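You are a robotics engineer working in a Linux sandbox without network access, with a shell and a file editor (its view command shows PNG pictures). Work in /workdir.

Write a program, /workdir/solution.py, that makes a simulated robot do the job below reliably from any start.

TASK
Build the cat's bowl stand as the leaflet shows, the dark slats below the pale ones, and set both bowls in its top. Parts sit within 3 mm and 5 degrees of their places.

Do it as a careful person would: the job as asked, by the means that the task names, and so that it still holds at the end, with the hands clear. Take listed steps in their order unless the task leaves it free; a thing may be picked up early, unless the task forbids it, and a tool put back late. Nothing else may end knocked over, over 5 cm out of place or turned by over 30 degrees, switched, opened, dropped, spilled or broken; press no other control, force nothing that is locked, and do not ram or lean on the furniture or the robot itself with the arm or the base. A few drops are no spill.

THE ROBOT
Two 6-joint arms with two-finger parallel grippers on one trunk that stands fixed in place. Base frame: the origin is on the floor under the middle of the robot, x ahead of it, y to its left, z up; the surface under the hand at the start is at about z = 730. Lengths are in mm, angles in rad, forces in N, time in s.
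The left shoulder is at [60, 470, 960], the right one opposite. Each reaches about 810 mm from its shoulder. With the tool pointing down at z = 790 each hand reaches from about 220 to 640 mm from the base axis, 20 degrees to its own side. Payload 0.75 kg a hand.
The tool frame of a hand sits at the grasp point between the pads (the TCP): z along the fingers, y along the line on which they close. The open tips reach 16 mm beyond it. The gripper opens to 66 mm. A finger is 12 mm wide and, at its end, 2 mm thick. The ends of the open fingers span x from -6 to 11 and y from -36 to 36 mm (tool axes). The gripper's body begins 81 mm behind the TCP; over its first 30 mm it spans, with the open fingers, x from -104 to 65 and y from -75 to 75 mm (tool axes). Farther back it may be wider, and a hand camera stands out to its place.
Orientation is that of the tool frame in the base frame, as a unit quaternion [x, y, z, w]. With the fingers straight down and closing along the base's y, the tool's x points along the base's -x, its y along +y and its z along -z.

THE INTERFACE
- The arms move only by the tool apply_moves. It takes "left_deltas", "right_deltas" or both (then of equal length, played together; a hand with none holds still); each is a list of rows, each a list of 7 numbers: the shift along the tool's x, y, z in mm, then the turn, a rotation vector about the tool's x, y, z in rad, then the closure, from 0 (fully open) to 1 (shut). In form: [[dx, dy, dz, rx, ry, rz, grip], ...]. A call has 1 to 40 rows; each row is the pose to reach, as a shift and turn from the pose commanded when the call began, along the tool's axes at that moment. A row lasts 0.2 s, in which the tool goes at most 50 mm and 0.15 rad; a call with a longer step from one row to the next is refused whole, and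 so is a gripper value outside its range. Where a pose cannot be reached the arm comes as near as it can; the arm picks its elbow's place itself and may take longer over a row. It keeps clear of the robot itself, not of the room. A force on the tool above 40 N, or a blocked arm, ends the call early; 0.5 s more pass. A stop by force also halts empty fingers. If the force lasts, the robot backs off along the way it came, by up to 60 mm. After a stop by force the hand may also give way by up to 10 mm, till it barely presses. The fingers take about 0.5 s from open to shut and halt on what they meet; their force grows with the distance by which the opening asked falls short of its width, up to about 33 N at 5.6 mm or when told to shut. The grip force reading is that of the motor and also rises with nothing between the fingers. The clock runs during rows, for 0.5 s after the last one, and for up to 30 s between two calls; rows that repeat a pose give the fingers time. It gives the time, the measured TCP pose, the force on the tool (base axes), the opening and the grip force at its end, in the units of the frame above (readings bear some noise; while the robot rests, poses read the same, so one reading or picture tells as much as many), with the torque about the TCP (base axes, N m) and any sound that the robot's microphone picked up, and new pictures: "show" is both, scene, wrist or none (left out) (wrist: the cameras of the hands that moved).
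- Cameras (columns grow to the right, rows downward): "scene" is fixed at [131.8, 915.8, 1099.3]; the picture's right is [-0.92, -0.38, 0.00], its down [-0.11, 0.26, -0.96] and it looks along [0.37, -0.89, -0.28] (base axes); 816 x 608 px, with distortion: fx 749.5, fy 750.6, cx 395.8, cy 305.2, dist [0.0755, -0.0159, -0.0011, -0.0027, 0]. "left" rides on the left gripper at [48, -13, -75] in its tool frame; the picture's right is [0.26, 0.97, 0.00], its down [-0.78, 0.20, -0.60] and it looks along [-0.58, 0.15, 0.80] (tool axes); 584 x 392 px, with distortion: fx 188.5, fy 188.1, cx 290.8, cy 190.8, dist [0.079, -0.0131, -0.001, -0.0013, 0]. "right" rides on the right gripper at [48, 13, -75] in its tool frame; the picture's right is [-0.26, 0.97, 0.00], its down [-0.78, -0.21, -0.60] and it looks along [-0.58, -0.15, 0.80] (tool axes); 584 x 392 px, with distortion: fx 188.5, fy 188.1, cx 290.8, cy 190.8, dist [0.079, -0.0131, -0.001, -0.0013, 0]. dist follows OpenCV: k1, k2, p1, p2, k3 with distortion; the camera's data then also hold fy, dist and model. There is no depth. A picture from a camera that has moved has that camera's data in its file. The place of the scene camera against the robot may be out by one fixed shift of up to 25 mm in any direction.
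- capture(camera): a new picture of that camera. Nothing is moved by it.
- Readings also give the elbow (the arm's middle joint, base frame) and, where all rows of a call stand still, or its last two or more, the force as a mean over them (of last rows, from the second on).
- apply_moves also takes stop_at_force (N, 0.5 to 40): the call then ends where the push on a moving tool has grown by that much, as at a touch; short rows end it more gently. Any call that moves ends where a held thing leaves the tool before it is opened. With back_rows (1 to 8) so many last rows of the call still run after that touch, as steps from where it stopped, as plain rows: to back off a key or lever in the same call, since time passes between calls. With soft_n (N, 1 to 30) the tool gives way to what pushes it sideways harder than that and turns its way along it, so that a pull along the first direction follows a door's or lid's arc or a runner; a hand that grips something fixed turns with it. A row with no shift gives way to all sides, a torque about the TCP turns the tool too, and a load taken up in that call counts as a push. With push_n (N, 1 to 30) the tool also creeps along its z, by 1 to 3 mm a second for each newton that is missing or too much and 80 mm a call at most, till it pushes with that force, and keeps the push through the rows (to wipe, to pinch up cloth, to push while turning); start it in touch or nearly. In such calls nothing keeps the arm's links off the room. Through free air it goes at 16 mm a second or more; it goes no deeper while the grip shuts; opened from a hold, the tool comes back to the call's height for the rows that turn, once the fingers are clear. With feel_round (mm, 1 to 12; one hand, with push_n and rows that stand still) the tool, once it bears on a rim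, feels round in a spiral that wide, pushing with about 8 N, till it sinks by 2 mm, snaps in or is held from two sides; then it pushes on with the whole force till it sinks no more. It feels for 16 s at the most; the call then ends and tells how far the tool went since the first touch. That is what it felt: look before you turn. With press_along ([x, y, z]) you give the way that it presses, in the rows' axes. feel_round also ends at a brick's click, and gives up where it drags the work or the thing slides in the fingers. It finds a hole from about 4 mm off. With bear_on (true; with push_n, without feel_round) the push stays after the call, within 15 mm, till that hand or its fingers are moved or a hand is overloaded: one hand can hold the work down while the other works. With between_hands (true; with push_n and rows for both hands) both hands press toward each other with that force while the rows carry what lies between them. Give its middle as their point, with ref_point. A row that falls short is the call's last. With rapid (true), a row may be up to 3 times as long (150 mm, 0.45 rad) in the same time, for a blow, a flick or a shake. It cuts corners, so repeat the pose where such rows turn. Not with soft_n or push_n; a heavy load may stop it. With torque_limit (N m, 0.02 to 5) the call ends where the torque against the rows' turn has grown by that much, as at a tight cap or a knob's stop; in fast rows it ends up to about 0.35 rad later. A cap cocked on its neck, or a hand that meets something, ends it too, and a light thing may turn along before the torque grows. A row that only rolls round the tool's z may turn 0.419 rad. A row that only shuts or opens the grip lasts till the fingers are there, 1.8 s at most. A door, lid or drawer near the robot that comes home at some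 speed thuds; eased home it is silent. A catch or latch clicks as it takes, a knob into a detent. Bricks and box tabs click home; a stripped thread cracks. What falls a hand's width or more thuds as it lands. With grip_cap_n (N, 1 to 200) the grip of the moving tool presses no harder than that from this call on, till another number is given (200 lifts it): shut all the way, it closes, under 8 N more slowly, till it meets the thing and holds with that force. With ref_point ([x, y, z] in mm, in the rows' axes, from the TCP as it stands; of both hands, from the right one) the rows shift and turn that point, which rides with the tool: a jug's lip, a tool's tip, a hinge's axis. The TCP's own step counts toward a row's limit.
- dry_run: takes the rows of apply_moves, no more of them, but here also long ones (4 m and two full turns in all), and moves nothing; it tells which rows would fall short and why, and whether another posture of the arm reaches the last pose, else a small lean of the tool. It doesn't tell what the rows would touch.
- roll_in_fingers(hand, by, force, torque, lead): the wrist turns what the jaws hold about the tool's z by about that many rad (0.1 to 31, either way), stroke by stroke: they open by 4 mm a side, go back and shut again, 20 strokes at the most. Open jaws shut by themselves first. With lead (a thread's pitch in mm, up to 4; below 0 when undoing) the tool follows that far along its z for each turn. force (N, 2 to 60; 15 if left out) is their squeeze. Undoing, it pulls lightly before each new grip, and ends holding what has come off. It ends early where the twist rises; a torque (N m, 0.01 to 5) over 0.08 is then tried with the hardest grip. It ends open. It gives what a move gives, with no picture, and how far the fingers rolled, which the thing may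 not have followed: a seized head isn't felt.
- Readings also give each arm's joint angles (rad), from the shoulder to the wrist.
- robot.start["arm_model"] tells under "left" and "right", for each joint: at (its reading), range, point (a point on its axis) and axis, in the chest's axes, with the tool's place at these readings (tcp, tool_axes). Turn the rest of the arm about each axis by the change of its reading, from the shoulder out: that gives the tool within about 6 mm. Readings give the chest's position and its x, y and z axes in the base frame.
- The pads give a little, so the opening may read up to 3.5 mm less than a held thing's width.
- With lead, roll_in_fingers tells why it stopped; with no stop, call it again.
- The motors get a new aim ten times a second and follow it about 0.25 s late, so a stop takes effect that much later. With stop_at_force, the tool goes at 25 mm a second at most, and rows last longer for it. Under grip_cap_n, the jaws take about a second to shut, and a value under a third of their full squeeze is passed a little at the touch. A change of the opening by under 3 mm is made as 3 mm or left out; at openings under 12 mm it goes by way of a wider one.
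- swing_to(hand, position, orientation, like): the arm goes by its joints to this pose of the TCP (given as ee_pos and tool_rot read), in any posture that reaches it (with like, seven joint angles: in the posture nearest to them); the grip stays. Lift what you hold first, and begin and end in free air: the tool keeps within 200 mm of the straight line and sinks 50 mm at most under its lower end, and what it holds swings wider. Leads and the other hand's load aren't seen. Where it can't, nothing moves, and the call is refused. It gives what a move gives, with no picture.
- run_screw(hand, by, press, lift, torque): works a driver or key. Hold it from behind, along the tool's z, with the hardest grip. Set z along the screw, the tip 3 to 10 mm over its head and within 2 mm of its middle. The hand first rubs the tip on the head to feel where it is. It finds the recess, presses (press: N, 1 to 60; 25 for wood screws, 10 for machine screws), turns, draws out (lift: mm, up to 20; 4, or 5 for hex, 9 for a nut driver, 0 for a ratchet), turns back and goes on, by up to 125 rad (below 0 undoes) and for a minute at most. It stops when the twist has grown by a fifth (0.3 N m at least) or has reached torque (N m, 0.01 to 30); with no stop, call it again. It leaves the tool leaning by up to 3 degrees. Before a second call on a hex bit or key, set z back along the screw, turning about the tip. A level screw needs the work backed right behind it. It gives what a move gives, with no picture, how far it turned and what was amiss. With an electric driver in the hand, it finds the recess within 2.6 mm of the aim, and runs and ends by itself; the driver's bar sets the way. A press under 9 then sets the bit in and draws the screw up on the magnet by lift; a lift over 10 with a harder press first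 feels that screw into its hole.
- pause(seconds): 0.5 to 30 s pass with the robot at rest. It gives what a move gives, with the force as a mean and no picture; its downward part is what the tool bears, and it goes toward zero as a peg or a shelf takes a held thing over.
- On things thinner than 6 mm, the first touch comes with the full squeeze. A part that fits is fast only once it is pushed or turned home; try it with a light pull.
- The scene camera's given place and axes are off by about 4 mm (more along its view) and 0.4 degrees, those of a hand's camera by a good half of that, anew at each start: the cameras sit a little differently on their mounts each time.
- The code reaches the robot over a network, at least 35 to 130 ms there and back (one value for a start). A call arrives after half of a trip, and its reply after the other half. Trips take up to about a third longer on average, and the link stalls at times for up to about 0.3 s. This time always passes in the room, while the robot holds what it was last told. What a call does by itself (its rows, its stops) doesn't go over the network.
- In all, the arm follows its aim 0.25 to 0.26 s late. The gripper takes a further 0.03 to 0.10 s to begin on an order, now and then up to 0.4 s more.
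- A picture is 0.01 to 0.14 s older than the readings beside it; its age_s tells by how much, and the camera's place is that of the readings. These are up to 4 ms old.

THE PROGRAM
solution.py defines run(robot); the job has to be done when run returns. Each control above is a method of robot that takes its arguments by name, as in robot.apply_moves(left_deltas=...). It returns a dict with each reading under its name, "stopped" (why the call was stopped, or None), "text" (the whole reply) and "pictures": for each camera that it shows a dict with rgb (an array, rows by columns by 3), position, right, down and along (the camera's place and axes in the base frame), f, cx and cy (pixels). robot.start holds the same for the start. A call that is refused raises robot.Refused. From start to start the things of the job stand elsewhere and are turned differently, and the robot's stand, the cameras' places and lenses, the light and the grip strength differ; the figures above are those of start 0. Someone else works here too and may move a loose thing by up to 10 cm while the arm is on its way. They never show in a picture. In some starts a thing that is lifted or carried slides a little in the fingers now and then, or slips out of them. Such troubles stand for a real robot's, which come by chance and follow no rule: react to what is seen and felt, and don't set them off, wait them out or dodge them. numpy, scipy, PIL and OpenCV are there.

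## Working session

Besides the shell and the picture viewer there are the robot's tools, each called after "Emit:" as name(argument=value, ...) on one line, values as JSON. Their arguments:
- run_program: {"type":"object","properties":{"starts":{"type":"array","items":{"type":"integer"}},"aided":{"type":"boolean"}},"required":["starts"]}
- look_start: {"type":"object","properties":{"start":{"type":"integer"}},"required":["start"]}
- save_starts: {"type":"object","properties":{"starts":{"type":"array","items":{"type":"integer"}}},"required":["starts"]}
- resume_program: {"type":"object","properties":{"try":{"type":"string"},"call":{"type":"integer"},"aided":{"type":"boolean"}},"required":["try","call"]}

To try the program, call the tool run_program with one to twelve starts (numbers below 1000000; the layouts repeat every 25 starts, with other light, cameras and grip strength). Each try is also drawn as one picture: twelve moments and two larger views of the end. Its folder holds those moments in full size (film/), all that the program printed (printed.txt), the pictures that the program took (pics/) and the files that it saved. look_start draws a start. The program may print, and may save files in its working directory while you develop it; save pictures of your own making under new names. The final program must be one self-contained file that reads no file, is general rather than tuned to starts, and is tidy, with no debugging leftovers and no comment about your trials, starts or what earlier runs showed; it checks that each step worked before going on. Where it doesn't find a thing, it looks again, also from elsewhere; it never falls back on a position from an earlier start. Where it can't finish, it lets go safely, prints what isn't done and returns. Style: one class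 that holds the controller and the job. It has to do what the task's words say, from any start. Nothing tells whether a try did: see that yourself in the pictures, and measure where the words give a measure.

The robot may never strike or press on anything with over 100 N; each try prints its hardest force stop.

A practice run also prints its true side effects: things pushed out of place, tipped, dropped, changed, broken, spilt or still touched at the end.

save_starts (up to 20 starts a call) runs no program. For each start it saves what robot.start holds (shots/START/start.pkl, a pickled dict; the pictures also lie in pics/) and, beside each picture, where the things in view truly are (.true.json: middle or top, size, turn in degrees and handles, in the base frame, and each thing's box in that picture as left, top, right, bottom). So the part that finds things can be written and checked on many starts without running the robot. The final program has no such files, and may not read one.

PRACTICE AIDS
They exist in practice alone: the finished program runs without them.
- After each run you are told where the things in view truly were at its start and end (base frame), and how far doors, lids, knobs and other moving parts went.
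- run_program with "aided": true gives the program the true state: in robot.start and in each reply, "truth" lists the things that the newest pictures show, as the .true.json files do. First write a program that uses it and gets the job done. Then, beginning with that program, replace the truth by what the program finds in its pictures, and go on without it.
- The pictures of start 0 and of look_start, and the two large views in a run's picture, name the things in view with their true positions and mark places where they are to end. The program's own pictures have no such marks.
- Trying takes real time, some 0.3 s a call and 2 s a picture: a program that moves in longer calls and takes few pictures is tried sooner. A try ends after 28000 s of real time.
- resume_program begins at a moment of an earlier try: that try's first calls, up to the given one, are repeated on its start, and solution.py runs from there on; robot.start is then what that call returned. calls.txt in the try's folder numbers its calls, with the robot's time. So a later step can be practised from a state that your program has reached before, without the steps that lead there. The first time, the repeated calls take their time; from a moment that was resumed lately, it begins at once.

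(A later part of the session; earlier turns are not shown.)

```bash
cd /workdir; ls dev runs runs/009_start7 | head -120; wc -l dev/*.py solution.py
```

```text
dev:
__pycache__
ba.py
build.py
cache.py
dbg.py
find.py
geo.py
head.txt
job.py
mont.py
old
par.sh
plan.py
rig.py
see.py
stand.py
t10.py
t11.py
t12.py
t13.py
t14.py
t15.py
t3.py
t6.py
t9.py
tracer.py
vis.py
work.py

runs:
003_start4
004_start0
005_start0
006_start2
006_start6
006_start8
007_start0
007_start14
008_start10
008_start12
008_start13
008_start17
008_start18
008_start22
008_start3
008_start5
009_start7

runs/009_start7:
calls.pkl
calls.txt
film
film.png
ov
pics
printed.txt
solution.py
trace.txt
    75 dev/ba.py
    14 dev/build.py
    33 dev/cache.py
    22 dev/dbg.py
    88 dev/find.py
   121 dev/geo.py
   243 dev/job.py
    13 dev/mont.py
    62 dev/plan.py
    44 dev/rig.py
   136 dev/see.py
  1467 dev/stand.py
    15 dev/t10.py
    21 dev/t11.py
    32 dev/t12.py
     6 dev/t13.py
    21 dev/t14.py
    10 dev/t15.py
    36 dev/t3.py
    46 dev/t6.py
    11 dev/t9.py
    73 dev/tracer.py
   659 dev/vis.py
   148 dev/work.py
  1590 solution.py
  4986 total
```

```bash
cd /workdir; cat runs/009_start7/trace.txt | cut -c1-220
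```

```text
#42 PICK leg [456.  77. 774.] left [ 0.  0. 19.] h29/l-28 cost 7.0 open 41 for rack
#44   look l leg 0.87 n=[105] moved [0.2 -0.3 -0.1|-0.6 -0.4 -0.4] bias 0.4
#48   home_in 1.2>0.2 in 2
#49   down l [0.2 0.1 -1.6|0.0 -0.0 -0.0] F [-4.  4.  1.]
#50   shut 27.1
#52   look l leg 0.74 n=[149] hand [0.5 0.3 1.0|-1.6 0.3 0.8] bias 0.5
#52 PUT rack [397.  10. 790.] h0/l30 lift 0
#56   look ls leg 0.83 n=[147  27] hand [0.2 -0.2 -0.2|0.4 -0.3 0.5] to goal [-0.7 0.2 31.9|-0.0 -0.2 -0.6] bias 0.3
#58   home_in 0.7>0.4 in 2
#61   look ls leg 0.83 n=[147  25] hand [-0.0 -0.0 0.1|0.1 0.0 0.0] to goal [1.3 0.6 20.0|-0.1 -0.0 -0.2] bias 0.3
#62   home_in 1.3>0.5 in 1
#63   down l [0.7 -1.0 2.7|0.2 -0.1 -0.1] F [-0. -0.  4.]
#68   look ls leg 0.83 n=[136  36] moved [0.9 -1.1 0.3|-0.0 -0.2 -0.1] to goal [0.9 -1.1 0.3|-0.0 -0.2 -0.1] bias 0.3
#68 PICK leg [398.   9. 790.] right [ 0.  0. 19.] h89/l37 cost 1.2 open 41 for far right leg
#71   look r leg 0.79 n=[162] moved [-0.0 1.4 -0.4|0.8 -0.0 0.8] bias 0.6
#74   down r [0.6 -0.2 -1.3|0.1 0.1 0.1] F [1. 1. 2.]
#75   shut 27.4
#77   look r leg 0.74 n=[195] hand [0.2 -0.4 0.8|-0.6 0.5 0.2] bias 0.6
#77 PUT far right leg [607. -96. 797.] h0/l38 lift 0
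#81   look rs leg 0.79 n=[168  45] hand [0.0 0.0 -0.2|0.4 -0.2 0.2] to goal [-1.3 -0.4 34.6|-0.0 -0.6 0.4] bias 0.8
#83   home_in 0.8>0.7 in 2
#86   look rs leg 0.77 n=[168  54] hand [0.1 -0.2 -0.2|0.0 0.0 0.1] to goal [1.5 1.8 22.3|0.6 -0.6 0.1] bias 0.5
#87   home_in 2.3>0.2 in 1
#88   down r [0.8 0.3 2.1|0.0 0.1 -0.1] F [0. 1. 2.]
#93   look rs leg 0.84 n=[157  72] moved [0.3 -0.3 -0.2|0.2 -0.3 -0.3] to goal [0.3 -0.3 -0.3|0.3 -0.3 -0.3] bias 0.5
#93 PICK leg [342.  55. 789.] left [ 0.  0. 19.] h49/l44 cost 1.5 open 41 for far left leg
#96   look l leg 0.84 n=[147] moved [-0.3 -0.6 0.9|0.1 -0.5 -0.0] bias 0.5
#99   down l [-1.1 -0.2 -2.7|0.0 0.2 0.1] F [-2.  5.  1.]
#100   shut 27.4
#102   look l leg 0.83 n=[101] hand [-0.4 0.0 0.9|-1.1 1.3 -0.6] bias 0.8
#102 PUT far left leg [610. 184. 796.] h-91/l46 lift 0
#107   look ls leg 0.85 n=[92 49] hand [-0.1 -0.1 -0.2|0.8 0.2 0.3] to goal [0.9 -0.6 31.3|0.5 0.6 -1.2] bias 0.5 PLINTH [-0.5 0.1 0.4|-0.1 0.1 0.1]
#112   home_in 0.8>0.6 in 5
#115   look ls leg 0.89 n=[109  48] hand [0.1 -0.1 -0.2|0.3 -0.2 0.3] to goal [0.5 -0.1 16.5|-0.2 0.6 -0.3] bias 0.1
#116   home_in 0.3>0.5 in 1
#117   down l [2.1 -2.5 15.1|-1.6 0.3 0.5] F [-4.  2. 16.]
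#122   look ls leg 0.75 n=[127  86] moved [0.1 -0.2 0.7|-0.4 -0.2 0.5] to goal [0.0 -0.3 0.8|-0.4 -0.3 0.5] bias 0.1
#122 PICK leg [341. -48. 789.] right [ 0.  0. 19.] h47/l7 cost 0.0 open 41 for near right leg
#125   look r leg 0.80 n=[81] moved [0.0 0.6 -0.4|0.6 0.2 0.2] bias 0.5
#129   home_in 1.8>0.8 in 2
#130   down r [0.3 0.4 0.8|0.2 -0.2 -0.2] F [1. 1. 1.]
#131   shut 27.4
#133   look r leg 0.72 n=[71] hand [0.1 -1.1 0.6|0.8 0.5 0.2] bias 0.4
#133 PUT near right leg [486. -95. 797.] h89/l8 lift 0
#137   look rs leg 0.75 n=[72 50] hand [0.3 0.3 -1.0|-0.3 0.0 -0.8] to goal [-1.4 -0.2 36.2|0.2 0.2 1.0] bias 0.3
#142   home_in 1.8>1.2 in 5
#145   look rs leg 0.77 n=[72 53] hand [0.0 -0.0 0.1|0.0 0.0 0.2] to goal [-0.5 1.0 20.0|0.1 -0.4 -0.0] bias 0.4
#146   home_in 1.0>0.7 in 1
#147   down r [1.2 -0.4 2.4|0.1 -0.1 -0.1] F [ 1. -1.  2.]
#152   look rs leg 0.86 n=[75 55] moved [-0.0 -0.0 0.0|0.3 -0.1 -0.3] to goal [-0.1 -0.0 -0.1|0.3 -0.1 -0.4] bias 0.3
#152 PICK leg [357. 106. 789.] left [ 0.  0. 19.] h-60/l0 cost 0.0 open 41 for near left leg
#155   look l leg 0.71 n=[91] moved [0.1 -0.2 0.3|0.1 -0.2 -0.2] bias 0.2
#158   down l [-0.7 -0.1 0.4|-0.1 -0.2 -0.3] F [ 1. -1.  2.]
#159   shut 27.1
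#161   look l leg 0.79 n=[65] hand [0.4 -0.3 0.1|-0.3 0.1 -0.6] bias 0.2
#161 PUT near left leg [489. 185. 796.] h-91/l0 lift 0
#165   look ls leg 0.84 n=[65 63] hand [0.2 0.0 -0.7|-0.1 -0.2 0.1] to goal [2.7 1.6 34.5|-0.0 -0.1 -0.0] bias 0.4
#170   home_in 2.8>2.4 in 5
#173   look ls leg 0.82 n=[65 62] hand [0.0 -0.0 0.0|0.1 -0.0 -0.1] to goal [1.0 0.1 19.3|0.2 0.5 0.6] bias 0.1
#174   home_in 0.7>0.2 in 1
#175   down l [0.2 -4.2 7.0|-0.4 -0.6 0.1] F [-2.  1. 12.]
#180   look ls leg 0.83 n=[80 64] moved [0.0 -0.1 0.8|0.0 -0.0 0.3] to goal [0.1 -0.2 0.9|0.0 -0.0 0.3] bias 0.2
#180 PICK dark [ 501. -155.  758.] right [0. 0. 8.] h0/l5 cost 11.0 open 21 for rack
#183   look r dark 0.70 n=[63] moved [-1.5 0.5 -0.1|-0.6 0.0 -0.3] bias 0.5
#189   home_in 1.8>0.4 in 4
#190   down r [0.7 1.6 2.6|0.4 -0.3 -0.0] F [2. 1. 2.]
#191   shut 7.2
#193   look r dark 0.86 n=[78] hand [-0.0 -0.7 0.0|0.1 -0.0 -0.2] bias 0.3
#193 PUT rack [397. -26. 774.] h89/l5 lift 0
#197   look rs dark 0.82 n=[78 35] hand [-0.2 -0.0 -0.0|-0.1 0.2 0.3] to goal [-2.1 1.6 14.7|0.2 0.1 -0.4] bias 0.3 PLINTH [0.5 -0.1 -0.3|-0.1 -0.1 0.1]
#202   home_in 3.1>1.3 in 5
#203   down r [-0.1 -1.5 1.7|0.2 0.0 -0.4] F [-2. -2.  6.]
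#208   look rs dark 0.81 n=[113  44] moved [-1.2 -0.1 0.1|-0.0 0.4 -0.3] to goal [-1.2 -0.1 0.1|-0.0 0.4 -0.3] bias 0.3
#208 PICK dark [396. -26. 774.] left [ 0. 90.  8.] h-90/l40 cost 5.9 open 21 for far dark slat
#211   look l dark 0.80 n=[90] moved [-0.2 -3.8 0.7|0.2 -0.2 0.1] bias 0.6
#214   home_in 1.3>0.7 in 1
#215   down l [0.3 -1.1 1.0|0.0 -0.2 -0.1] F [-0.  1.  1.]
#216   shut 7.0
#218   look l dark 0.86 n=[60] hand [2.6 0.0 -2.0|-0.5 -0.0 0.7] bias 0.2
#218 PUT rack [397. -26. 774.] h-90/l40 lift 0
#222   look ls dark 0.87 n=[60  9] hand [-0.3 0.0 -0.7|-0.1 -0.2 0.0] to goal [2.1 -1.9 15.6|-0.5 0.2 0.1] bias 0.2
#227   home_in 2.3>0.8 in 5
#228   down l [0.7 0.3 2.2|0.0 -0.1 -0.4] F [-3.  3.  3.]
#233   look ls dark 0.82 n=[86 39] moved [1.3 0.2 0.0|0.0 0.5 -0.3] to goal [1.3 0.2 0.0|0.0 0.5 -0.3] bias 0.1
#233 PICK dark [398. -26. 774.] left [ 0. 80.  8.] h-90/l49 cost 6.3 open 21 for far dark slat
#235   look l dark 0.80 n=[79] moved [-0.4 -4.7 1.0|-0.0 -0.4 -0.0] bias 0.3
#239   home_in 1.4>0.3 in 2
#240   down l [-1.1 0.3 -0.4|-0.0 0.2 -0.2] F [-3.  2.  2.]
#241   shut 7.0
#243   look l dark 0.84 n=[65] hand [2.6 0.0 -2.5|-1.2 -1.7 1.1] bias 0.3
#243 PUT rack [397. -26. 774.] h-90/l48 lift 0
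#247   look ls dark 0.94 n=[63  4] hand [1.8 0.6 0.3|0.3 2.3 -1.1] to goal [1.5 -0.3 11.7|2.1 1.0 0.2] bias 0.5
#252   home_in 1.7>0.5 in 5
#253   down l [-1.5 0.6 2.1|-0.1 0.1 -0.1] F [-3.  4.  5.]
#258   look ls dark 0.82 n=[78 33] moved [-0.9 0.1 0.1|-0.1 0.5 -0.0] to goal [-0.9 0.1 0.1|-0.1 0.5 -0.0] bias 0.2
#258 PICK dark [396. -26. 774.] left [ 0. 90.  8.] h-90/l45 cost 7.3 open 21 for far dark slat
#260   look l dark 0.77 n=[84] moved [-0.2 -4.0 0.2|0.4 -0.1 0.1] bias 0.2
#263   home_in 1.7>0.2 in 1
#264   down l [0.3 -0.6 -0.4|-0.1 0.0 -0.3] F [-4.  2.  2.]
#265   shut 7.0
#267   look l dark 0.83 n=[57] hand [4.8 0.2 -0.8|-0.1 0.8 -0.1] bias 0.2
#267 PUT far dark slat [609.  43. 780.] h-90/l46 lift 23
#268 travel left [610. 133. 886.] MISS [0.8 3.8 -6.3|0.6 0.7 0.4]
#273   look lrs dark 0.58 n=[ 56 156  24] hand [-0.7 0.4 -1.9|-0.5 -0.3 -0.1] to goal [3.5 -1.1 91.5|-0.2 -1.2 -0.0] bias 0.9 PLINTH [-1.1 0.7 0.8|-0.1 0.2 -0.1]
#278   home_in 3.9>0.9 in 5
#282   look lrs dark 0.92 n=[ 43 142  20] hand [-0.9 -0.2 -1.3|-0.4 -0.8 0.4] to goal [1.7 -0.8 69.3|-0.8 -1.1 -0.2] bias 0.8
#286   home_in 2.5>0.6 in 4
#287   down l [-0.5 0.1 -1.3|0.1 0.3 0.3] F [-0.  1.  0.]
#293   look lrs dark 0.87 n=[59 40 41] moved [-0.6 0.2 0.7|0.1 0.1 -0.0] to goal [-0.5 0.1 0.5|0.1 0.1 -0.0] bias 0.2
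#293 PICK dark [ 501. -223.  758.] right [ -0. -80.   8.] h0/l19 cost 2.6 open 21 for near dark slat
#296   look r dark 0.85 n=[65] moved [-0.5 0.2 0.0|-1.9 -0.1 -0.2] bias 0.3
#300   home_in 3.4>0.1 in 2
#301   down r [-0.2 -1.1 -0.3|-0.5 -0.0 -0.1] F [0. 0. 1.]
#302   shut 7.2
#304   look r dark 0.82 n=[66] hand [0.4 -0.5 0.1|-0.1 0.3 -0.2] bias 0.2
#304 PUT near dark slat [488.  45. 780.] h89/l20 lift 0
#305 travel right [487. -35. 887.] MISS [-1.2 -1.7 -4.8|-0.4 0.2 0.2]
#310   look rls dark 0.92 n=[ 66 147  43] hand [-0.1 -0.0 -0.4|0.5 -0.1 -0.2] to goal [-1.5 -1.4 89.8|0.1 -0.6 0.4] bias 0.7 PLINTH [-0.6 0.1 0.4|-0.1 0.1 -0.1]
#315   home_in 2.2>3.2 in 5
#319   look rls dark 0.91 n=[ 65 129  40] hand [0.3 -0.3 1.1|-0.1 0.2 0.1] to goal [-3.2 0.8 67.6|-0.0 0.2 0.1] bias 0.7
#321   home_in 3.4>0.5 in 2
#322   down r [2.2 -0.4 2.8|0.3 0.1 -0.2] F [-1. -1.  2.]
#328   look rls dark 0.86 n=[91 55 39] moved [0.1 0.1 0.2|0.1 0.2 0.1] to goal [0.2 0.0 -0.0|0.1 0.2 0.1] bias 0.3
#328 PICK pale [ 500. -257.  758.] right [0. 0. 8.] h0/l4 cost 8.7 open 21 for rack
#331   look r pale 0.91 n=[115] moved [-0.9 -1.0 1.6|0.9 0.2 0.0] bias 0.6 PLINTH [-0.0 0.1 -0.5|0.4 -0.0 -0.0]
#334   home_in 2.0>0.6 in 1
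#335   down r [0.9 1.5 3.3|-0.0 -0.2 -0.2] F [ 1. -0.  3.]
#336   shut 7.2
#338   look r pale 0.71 n=[74] hand [-0.1 -0.1 0.2|2.5 -0.5 -0.3] bias 0.3
#338 PUT rack [397. -26. 774.] h89/l4 lift 0
#342   look rs pale 0.94 n=[75 36] hand [-0.3 -0.5 -0.3|-2.2 0.6 0.1] to goal [-0.2 1.4 14.1|-0.2 2.3 0.2] bias 0.6
#343   home_in 1.4>0.7 in 1
#344   down r [-0.0 -1.0 2.6|-0.2 -0.0 0.2] F [-0. -1.  7.]
#349   look rs pale 0.92 n=[106  42] moved [-1.3 -1.0 0.2|0.1 0.2 0.3] to goal [-1.3 -1.0 0.2|0.1 0.2 0.3] bias 0.4
#349 PICK pale [395. -27. 774.] left [ 0. 70.  8.] h-90/l49 cost 3.6 open 21 for far pale slat
#352   look l pale 0.93 n=[80] moved [-0.2 -0.1 0.1|0.1 -0.0 -0.0] bias 0.7
#356   home_in 1.7>0.8 in 2
#357   down l [1.2 -0.7 0.5|0.1 -0.1 -0.0] F [-2.  3.  2.]
#358   shut 7.0
#360   look l pale 0.82 n=[70] hand [2.5 1.2 1.3|-0.6 2.4 -0.6] bias 0.4
#360 PUT far pale slat [608.  45. 813.] h-91/l52 lift 0
#366   look lrs pale 0.64 n=[ 69 140  19] hand [-3.6 -0.9 -3.4|-0.2 -1.9 0.5] to goal [1.1 1.8 57.2|-1.9 -0.4 -0.2] bias 1.1
#371   home_in 1.6>1.3 in 5
#375   look lrs pale 0.79 n=[ 58 121  17] hand [0.9 -0.2 0.4|-0.6 -0.4 0.8] to goal [-0.4 0.4 28.2|-0.1 -0.6 0.0] bias 0.1
#380   home_in 0.4>2.3 in 5
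#381   down l [5.8 -3.3 32.5|-2.9 -1.6 0.8] F [-6.  4. 19.]
#387   look lrs pale 0.25 n=[51 72 31] moved [1.4 0.5 -2.6|-0.9 1.1 -0.5] to goal [1.5 0.6 -2.6|-0.8 1.0 -0.5] bias 0.2
#387 PICK pale [ 501. -189.  758.] right [ -0. -10.   8.] h0/l49 cost 1.7 open 21 for near pale slat
#390   look r pale 0.89 n=[80] moved [-2.6 -1.3 1.4|-1.9 0.2 0.0] bias 0.5
#395   home_in 2.1>0.8 in 3
#396   down r [0.8 -0.3 -1.3|0.2 0.0 -0.1] F [-2. -2.  2.]
#397   shut 7.0
#399   look r pale 0.82 n=[37] hand [-0.0 -0.2 -0.0|0.1 -0.1 -0.3] bias 0.5
#399 PUT near pale slat [488.  46. 812.] h89/l50 lift 3
#401 travel right [487.  31. 885.] MISS [1.8 -3.0 -5.1|-0.6 0.0 -0.2]
#406   look rls pale 0.88 n=[ 35 109  39] hand [-0.8 1.0 1.5|0.4 -0.0 -0.6] to goal [-2.1 0.4 52.8|-0.2 -0.5 -0.2] bias 1.0
#407   home_in 2.4>0.4 in 1
#411   look rls pale 0.90 n=[36 89 36] hand [0.9 -0.9 0.1|0.1 -0.1 -0.6] to goal [-1.0 -1.1 34.8|-0.0 -0.8 0.2] bias 0.3
#415   home_in 1.2>0.6 in 4
#416   down r [0.8 -2.0 1.4|0.0 0.2 -0.1] F [ 0. -0.  1.]
#422   look rls pale 0.74 n=[67 46 37] moved [-0.5 -1.6 0.2|0.2 -0.2 0.1] to goal [-0.4 -1.7 -0.1|0.2 -0.2 0.1] bias 0.4
#422 PICK panel [425. 464. 774.] left [ 0.  0. 20.] h0/l0 cost 5.4 open 21 for rack
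#425   look l panel 0.96 n=[82] moved [0.3 -0.2 0.2|0.3 0.0 0.1] bias 0.1
#430   home_in 1.5>0.9 in 3
#431   down l [-0.2 -1.9 -0.5|-0.3 0.1 0.5] F [1. 0. 2.]
#432   shut 7.2
#434   look l panel 0.77 n=[64] hand [0.3 -0.1 0.4|-0.6 -0.4 0.1] bias 0.3
#434 PUT rack [397.  46. 790.] h-89/l0 lift 0
#438   look ls panel 0.84 n=[64 28] hand [-0.0 -0.2 -0.9|0.2 0.2 -0.1] to goal [1.6 -0.0 16.4|0.1 0.2 0.4] bias 0.2
#441   home_in 1.8>0.7 in 3
#442   down l [1.3 -0.2 3.2|-0.3 -0.4 -0.0] F [ 0. -0.  4.]
#447   look ls panel 0.82 n=[79 33] moved [2.4 -0.4 0.6|0.4 0.2 -0.1] to goal [2.4 -0.4 0.6|0.4 0.2 -0.1] bias 0.3
#447 PICK panel [400.  45. 790.] right [ 0.  0. 20.] h89/l25 cost 0.4 open 21 for right end panel
#450   look r panel 0.87 n=[78] moved [-0.0 -3.7 2.3|-0.4 0.2 -0.0] bias 0.5
#454   home_in 2.1>0.3 in 2
#455   down r [0.1 -0.4 0.5|0.4 -0.0 0.1] F [2. 2. 1.]
#456   shut 7.2
#458   look r panel 0.52 n=[66] hand [3.3 2.2 0.5|2.0 0.8 -1.7] bias 0.5
#458 PUT right end panel [546. -95. 796.] h-1/l26 lift 0
#462   look rs panel 0.36 n=[64 31] hand [-2.2 -0.1 0.6|-0.3 -1.7 0.2] to goal [0.5 3.3 87.6|0.8 -1.5 -0.1] bias 0.6
#463   home_in 3.8>0.4 in 1
#466   look rs panel 0.41 n=[64 31] hand [-0.8 -0.0 -0.5|-0.5 1.1 0.0] to goal [1.2 0.4 71.1|0.7 0.8 0.3] bias 0.5
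#470   home_in 1.1>0.4 in 4
#471   down r [-1.0 6.2 14.9|0.5 -1.2 0.7] F [-6. -2. 14.]
#476   look rs panel 0.77 n=[69 24] moved [-0.2 0.3 0.8|0.3 0.3 -0.3] to goal [-0.2 0.3 0.8|0.3 0.2 -0.3] bias 0.2
#476 PICK panel [565. 463. 774.] left [ 0.  0. 20.] h0/l4 cost 0.0 open 21 for left end panel
#479   look l panel 0.96 n=[82] moved [-0.2 0.3 0.4|0.6 -0.0 -0.0] bias 0.1
#482   down l [0.6 0.4 1.9|-0.1 -0.3 -0.0] F [-0. -0.  1.]
#483   shut 7.0
#485   look l panel 0.78 n=[64] hand [0.0 -0.4 0.0|0.3 -0.3 0.1] bias 0.0
#485 PUT left end panel [549. 185. 796.] h0/l5 lift 0
#489   look ls panel 0.66 n=[64 55] hand [0.0 0.0 -0.4|-0.2 0.2 0.1] to goal [-0.5 -0.9 85.9|0.1 0.3 0.1] bias 0.6
#493   home_in 0.9>0.3 in 4
#496   look ls panel 0.66 n=[64 53] hand [0.1 0.0 0.8|0.1 -0.0 0.1] to goal [1.0 -1.0 67.1|-0.2 -0.1 -0.1] bias 0.3
#501   home_in 1.3>0.6 in 5
#502   down l [0.7 -0.7 2.7|-0.0 -0.1 0.3] F [ 1. -2. 10.]
#507   look ls panel 0.80 n=[82 37] moved [0.4 -0.2 1.5|0.2 0.6 0.4] to goal [0.3 -0.3 1.9|0.3 0.6 0.4] bias 0.3
#507 PICK top [510. 343. 768.] left [ 0.  0. -2.] h-90/l29 cost 0.6 open 40 for top
#509   look l top 0.94 n=[236] moved [0.4 -0.6 0.0|-0.0 -0.0 0.0] bias 0.4
#513   home_in 1.1>0.3 in 2
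#514   down l [-0.1 0.5 -0.1|0.3 0.0 0.0] F [-2. -0.  2.]
#515   shut 29.5
#517   look l top 0.91 n=[104] hand [-0.1 -0.4 -0.9|0.0 0.1 0.0] bias 0.1
#517 PUT top [547.  45. 836.] h0/l29 lift 0
#518 travel left [545.  46. 878.] MISS [-4.3 -1.6 -6.3|0.0 0.8 0.1]
#523   look lrs top 0.83 n=[105 220 193] hand [-0.0 0.0 0.1|0.0 -0.1 0.0] to goal [1.0 1.3 30.6|-0.2 0.1 0.1] bias 0.4 PLINTH [-0.1 -0.7 0.7|0.3 0.1 -0.0]
#528   home_in 1.3>1.0 in 5
#532   look lrs top 0.84 n=[106 211 191] hand [-0.0 -0.0 0.1|-0.0 0.0 0.0] to goal [-0.3 -0.3 19.1|0.0 -0.2 0.2] bias 0.3
#537   home_in 0.8>2.3 in 5
#538   down l [1.0 0.1 2.5|-0.0 -0.4 -0.2] F [-1. -0.  1.]
#544   look lrs top 0.87 n=[264 241 227] moved [0.0 0.1 -0.3|0.0 0.1 0.1] to goal [-0.0 -0.0 -0.2|0.0 0.0 0.1] bias 0.2
#544 PICK bowl [ 573. -340.  783.] right [-51.   0.  -7.] h104/l28 cost 1.7 open 25 for right bowl
#547   look r bowl 0.83 n=[201] moved [0.7 -3.0 0.7|0.7 0.7 -0.0] bias 0.3
#550   home_in 2.6>0.6 in 1
#551   down r [-1.2 0.1 0.7|0.3 0.0 0.2] F [-2. -0.  1.]
#552   shut 14.6
#554   look r bowl 0.16 n=[142] hand [1.9 1.6 -4.4|4.4 -1.4 0.7] bias 0.2
#554 PUT right bowl [547. -22. 846.] h62/l29 lift 16
#555 travel right [505.   4. 903.] MISS [4.3 -1.8 -2.5|0.2 -0.5 0.2]
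#558   look rs bowl 0.13 n=[146  33] hand [1.4 0.0 0.5|0.1 2.8 0.6] to goal [1.3 -3.6 53.1|-2.5 1.0 -0.1] bias 0.6
#563   home_in 5.4>2.6 in 5
#564   down r [5.4 2.2 28.6|2.3 -1.2 -0.8] F [-2. -7. 20.]
#569   look rs bowl 0.30 n=[158  58] moved [0.7 -0.4 1.1|-1.7 -0.4 0.8] to goal [0.8 -0.4 1.1|-1.7 -0.4 0.8] bias 0.4
#569 PICK bowl [ 388. -380.  782.] right [-44.  26.  -7.] h-90/l0 cost 6.0 open 25 for rack
#571   look r bowl 0.89 n=[144] moved [1.7 -0.7 2.4|1.2 -0.5 -0.0] bias 0.0
#574   home_in 2.7>0.3 in 1
#575   down r [-2.2 5.9 0.2|-0.2 0.3 1.0] F [0. 0. 2.]
#576   shut 12.7
#578   look r bowl 0.23 n=[162] hand [11.2 -1.9 2.8|-2.6 -2.3 9.0] bias 0.0
#578 PUT rack [397. -26. 799.] h84/l-2 lift 0
#580 travel right [345. -11. 816.] MISS [-12.2 7.6 4.5|0.2 -0.1 1.5]
#583   look rs bowl 0.21 n=[160  56] hand [-1.5 -0.4 -0.1|0.8 2.2 -0.9] to goal [-5.5 6.9 16.1|-1.7 -1.0 1.6] bias 0.4
#588   home_in 6.8>1.9 in 5
#589   down r [-2.2 0.6 1.8|-0.1 -0.4 -0.1] F [-1.  2.  8.]
#594   look rs bowl 0.38 n=[138  61] moved [-1.6 2.1 -1.0|-1.0 -1.0 -0.0] to goal [-1.6 2.1 -1.0|-1.0 -1.0 -0.0] bias 0.4
#594 PICK bowl [395. -24. 798.] left [-36.  36.  -7.] h44/l0 cost 1.0 open 25 for left bowl
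#595 travel right [ 330. -400. 1000.] MISS [1.0 -4.7 -3.5|-0.2 0.6 -0.9]
#597   look l bowl 0.89 n=[141] moved [-4.5 0.9 2.1|1.2 1.3 0.0] bias 0.3
#600   down l [1.6 -1.7 0.8|-0.2 -0.3 -0.1] F [-0.  1.  2.]
#601   shut 14.4
#603   look l bowl 0.47 n=[80] hand [3.2 -1.0 -1.9|4.3 -2.7 2.7] bias 0.3
#603 PUT left bowl [548. 110. 847.] h77/l-2 lift 12
#604 travel left [499. 128. 904.] MISS [8.1 6.8 1.8|0.1 -0.8 1.1]
#607   look ls bowl 0.30 n=[79 42] hand [0.5 0.1 -0.8|0.1 -0.9 -0.2] to goal [6.3 5.4 55.2|1.1 -1.4 1.1] bias 0.4
#612   home_in 8.1>3.9 in 5
#613   down l [-0.1 -5.2 9.1|-0.7 -0.8 -0.1] F [ 4.  1. 16.]
#618   look ls bowl 0.39 n=[132  66] moved [0.5 2.0 0.3|1.0 -0.6 0.3] to goal [0.3 2.0 0.4|1.0 -0.6 0.3] bias 0.2
#619 travel left [ 330.  400. 1000.] MISS [-0.9 -4.3 -1.8|0.1 0.4 -1.5]
```

```bash
cd /workdir/dev; cat head.txt geo.py plan.py
```

```text
"""Builds the cat's bowl stand with two arms."""
from types import SimpleNamespace as Record

import cv2
import numpy as np
from scipy.linalg import block_diag
from scipy.ndimage import uniform_filter
from scipy.spatial import cKDTree
from scipy.spatial.transform import Rotation
import numpy as np
from scipy.spatial.transform import Rotation

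# ---------------------------------------------------------------- rigid motions

EX, EY, EZ = np.eye(3)
rad = np.radians


def unit(v):
    v = np.asarray(v, float)
    return v / np.maximum(np.linalg.norm(v, axis=-1, keepdims=True), 1e-12)


def turn(vector):
    """Rotation matrices of rotation vectors."""
    vector = np.asarray(vector, float)
    return Rotation.from_rotvec(vector.reshape(-1, 3)).as_matrix().reshape(vector.shape + (3,))


def turn_of(matrix):
    """Rotation vectors of rotation matrices (or of poses)."""
    matrix = np.asarray(matrix)[..., :3, :3]
    return Rotation.from_matrix(matrix.reshape(-1, 3, 3)).as_rotvec().reshape(matrix.shape[:-1])


def pose(place=(0, 0, 0), axes=np.eye(3)):
    """4 x 4 poses from places and rotation matrices."""
    place, axes = np.asarray(place, float), np.asarray(axes, float)
    out = np.zeros(np.broadcast_shapes(place.shape[:-1], axes.shape[:-2]) + (4, 4))
    out[..., :3, :3], out[..., :3, 3], out[..., 3, 3] = axes, place, 1.0
    return out


def spin(axis, angle):
    """Poses that only turn about an axis through the origin."""
    return pose(axes=turn(np.multiply.outer(angle, axis)))


def inverse(T):
    back = np.swapaxes(T[..., :3, :3], -1, -2)
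    return pose(-(back @ T[..., :3, 3:])[..., 0], back)


def carry(T, points):
    """Points (n, 3) of a frame, in the frame that the pose T is given in."""
    return points @ np.swapaxes(T[..., :3, :3], -1, -2) + T[..., None, :3, 3]


def nudge(T, step):
    """T shifted by step[:3] and turned about its own origin by step[3:], both in outer axes."""
    step = np.asarray(step, float)
    return pose(T[..., :3, 3] + step[..., :3], turn(step[..., 3:]) @ T[..., :3, :3])


def gap(A, B):
    """The step that nudges B onto A."""
    return np.concatenate([A[..., :3, 3] - B[..., :3, 3],
                           turn_of(A[..., :3, :3] @ np.swapaxes(B[..., :3, :3], -1, -2))], -1)


def shifted(T, shift):
    return pose(T[..., :3, 3] + shift, T[..., :3, :3])


def among(item, items):
    return any(item is other for other in items)


def skew(v):
    return np.cross(np.eye(3), v)


# ---------------------------------------------------------------- arm kinematics
# Joints: waist, shoulder, elbow, forearm roll, wrist pitch, wrist roll. With all
# six at zero the arm points straight up.

JOINT_AXES = np.array([EZ, EY, EY, EZ, EY, EZ])


def link_poses(arm, q):
    """Poses of the six joints' frames and of the tool, (..., 7, 4, 4)."""
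    q = np.asarray(q, float)
    lengths = [0, 0, arm.upper, 0, arm.fore, 0]
    T, out = pose(arm.shoulder), []
    for j in range(6):
        T = T @ pose(lengths[j] * EZ) @ spin(JOINT_AXES[j], q[..., j])
        out.append(T)
    return np.stack(out + [T @ pose(arm.tool * EZ)], -3)


def tool_pose(arm, q):
    return link_poses(arm, q)[..., 6, :, :]


def jacobian(arm, q):
    """Shift and turn of the tool for each joint's turn, (..., 6, 6)."""
    links = link_poses(arm, q)
    axes = (links[..., :6, :3, :3] @ JOINT_AXES[..., None])[..., 0]
    lever = links[..., 6:, :3, 3] - links[..., :6, :3, 3]
    return np.swapaxes(np.concatenate([np.cross(axes, lever), axes], -1), -1, -2)


def joints_for(arm, T, least_bend=0.0):
    """Elbow-up joint angles for tool poses, and the wrist's distance from the shoulder."""
    wrist = T[..., :3, 3] - arm.tool * T[..., :3, 2] - arm.shoulder
    span = np.linalg.norm(wrist, axis=-1)
    waist = np.arctan2(wrist[..., 1], wrist[..., 0])
    elbow = np.arccos(np.clip((span ** 2 - arm.upper ** 2 - arm.fore ** 2) / (2 * arm.upper * arm.fore),
                              -1, np.cos(least_bend)))
    shoulder = np.arccos(wrist[..., 2] / span) - np.arctan2(arm.fore * np.sin(elbow),
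                                                            arm.upper + arm.fore * np.cos(elbow))
    W = inverse(spin(EZ, waist) @ spin(EY, shoulder + elbow)) @ T
    return np.stack([waist, shoulder, elbow, np.arctan2(W[..., 1, 2], W[..., 0, 2]),
                     np.arccos(np.clip(W[..., 2, 2], -1, 1)),
                     np.arctan2(W[..., 2, 1], -W[..., 2, 0])], -1), span


def tool_at(place, heading=0.0, lean=0.0):
    """Tool pointing down, then leaned toward the heading; its camera trails behind."""
    return pose(place) @ spin(EZ, heading) @ spin(EY, np.pi - np.asarray(lean))
# ---------------------------------------------------------------- grasps and seats

PINCH = np.array([3.5, 0, 10])  # where the pads press, in the tool's frame


def pinches(points, headings, leans):
    """Tool poses for all these pinch points (x runs along the heading), headings and leans in degrees."""
    points = np.array(points, float)
    tools = spin(EZ, rad(headings))[:, None, None] @ tool_at(points[:, None], 0.0, rad(leans)) @ pose(-PINCH)
    return tools.reshape(-1, 4, 4)


def handle(shape, grasps, cost, width, twins):
    """Tell a shape how it is held: the grasps and their cost, the fingers' gap, and the turns that leave it alike."""
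    pinch = carry(grasps, PINCH[None])[:, 0]
    shape.grasps, shape.width, shape.twins = grasps, width, np.array(twins)
    shape.grasp_cost = cost(*pinch.T, np.sum(pinch * grasps[:, :3, 2], 1))


HALF_TURNS = [np.eye(4), *spin(np.eye(3), np.pi)]
handle(LEG, pinches([(x, 0, z) for x in (-9.5, -5, 0, 5, 9.5) for z in (-19, 0, 19)], [0, 90, 180, 270], np.arange(-180, 180, 7.5)),
       lambda x, y, z, deep: (x * x + y * y) / 50 + 0.3 * (deep > -8), 28.0, [np.eye(4), spin(unit([1, 1, 0]), np.pi)])
for slat in (DARK_SLAT, PALE_SLAT):
    handle(slat, pinches([(x, 0, 8) for x in range(-110, 111, 10)], [90, 270], np.arange(-60, 61, 5)),
           lambda x, y, z, deep: (y / 70) ** 2, 8.0, HALF_TURNS)
handle(PANEL, pinches([(x, 0, 20) for x in (-20, -10, 0, 10, 20)], [90, 270], np.arange(-60, 61, 5)),
       lambda x, y, z, deep: (y / 25) ** 2, 8.0, HALF_TURNS)
handle(TOP, pinches([(0, 0, -2)], [0, 180], np.arange(-45, 46, 3)), lambda x, y, z, deep: 0 * x, 27.0, HALF_TURNS)
handle(BOWL, pinches([(0, y, -7) for y in (-51, 51)], range(0, 360, 15), np.arange(-30, 56, 5)),
       lambda x, y, z, deep: 0 * x, 12.0, spin(EZ, rad(np.arange(0, 360, 15))))


def spot(name, shape, base, at, yaw=0, gates=(14,), drop=0.0, attitude=UPRIGHT):
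    """A place for a part on a base. On the way down it is lined up at each gate's height, and it may be let go drop mm early."""
    return Record(name=name, shape=shape, base=base, local=pose(at) @ spin(EZ, rad(yaw)) @ attitude, gates=gates,
                  drop=drop, part=None)


def seats_on(plinth):
    """The leaflet's steps in their order; in each, the far seats come first."""
    ends = (('right', -1), ('left', 1))
    return [[spot('%s %s leg' % (row, end), LEG, plinth, (60 * x, 140 * y, 42), 180 * (y > 0) + 90 * (x != y), (34, 19))
             for row, x in (('far', 1), ('near', -1)) for end, y in ends],
            [spot(row + ' dark slat', DARK_SLAT, plinth, (x, 0, 26), 0, (88, 68), 48) for row, x in (('far', 60), ('near', -60))],
            [spot(row + ' pale slat', PALE_SLAT, plinth, (x, 0, 58), 0, (56, 36), 20) for row, x in (('far', 60), ('near', -60))],
            [spot(end + ' end panel', PANEL, plinth, (0, 140 * y, 41.5), 90, (88, 68), 30) for end, y in ends],
            [spot('top', TOP, plinth, (0, 0, 82), 0, (34, 19))],
            [spot(end + ' bowl', BOWL, plinth, (0, 66 * y, 91.5), 0, (52,), 24) for end, y in ends]]


def stops_on(rack, shape):
    """Where a part can stand on the rack, to be taken again by another grasp or by the other hand."""
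    if shape is LEG:
        return [spot('rack', LEG, rack, (*at, 40), yaw, (34, 19)) for at in RACK_HOLES for yaw in (0, 90, 180, 270)] + \
            [spot('rack', LEG, rack, (0, y, 22), attitude=spin(EX, np.pi / 2) @ spin(EZ, roll))
             for y in (-72, 0, 72) for roll in rad([0, 90, 180, 270])]
    height = 8 - shape.bounds[0, 2]
    return [spot('rack', shape, rack, (0, y, height)) for y in (-72, -36, 0, 36, 72) if shape is not TOP]


def where(place):
    return place.base.pose @ place.local
```

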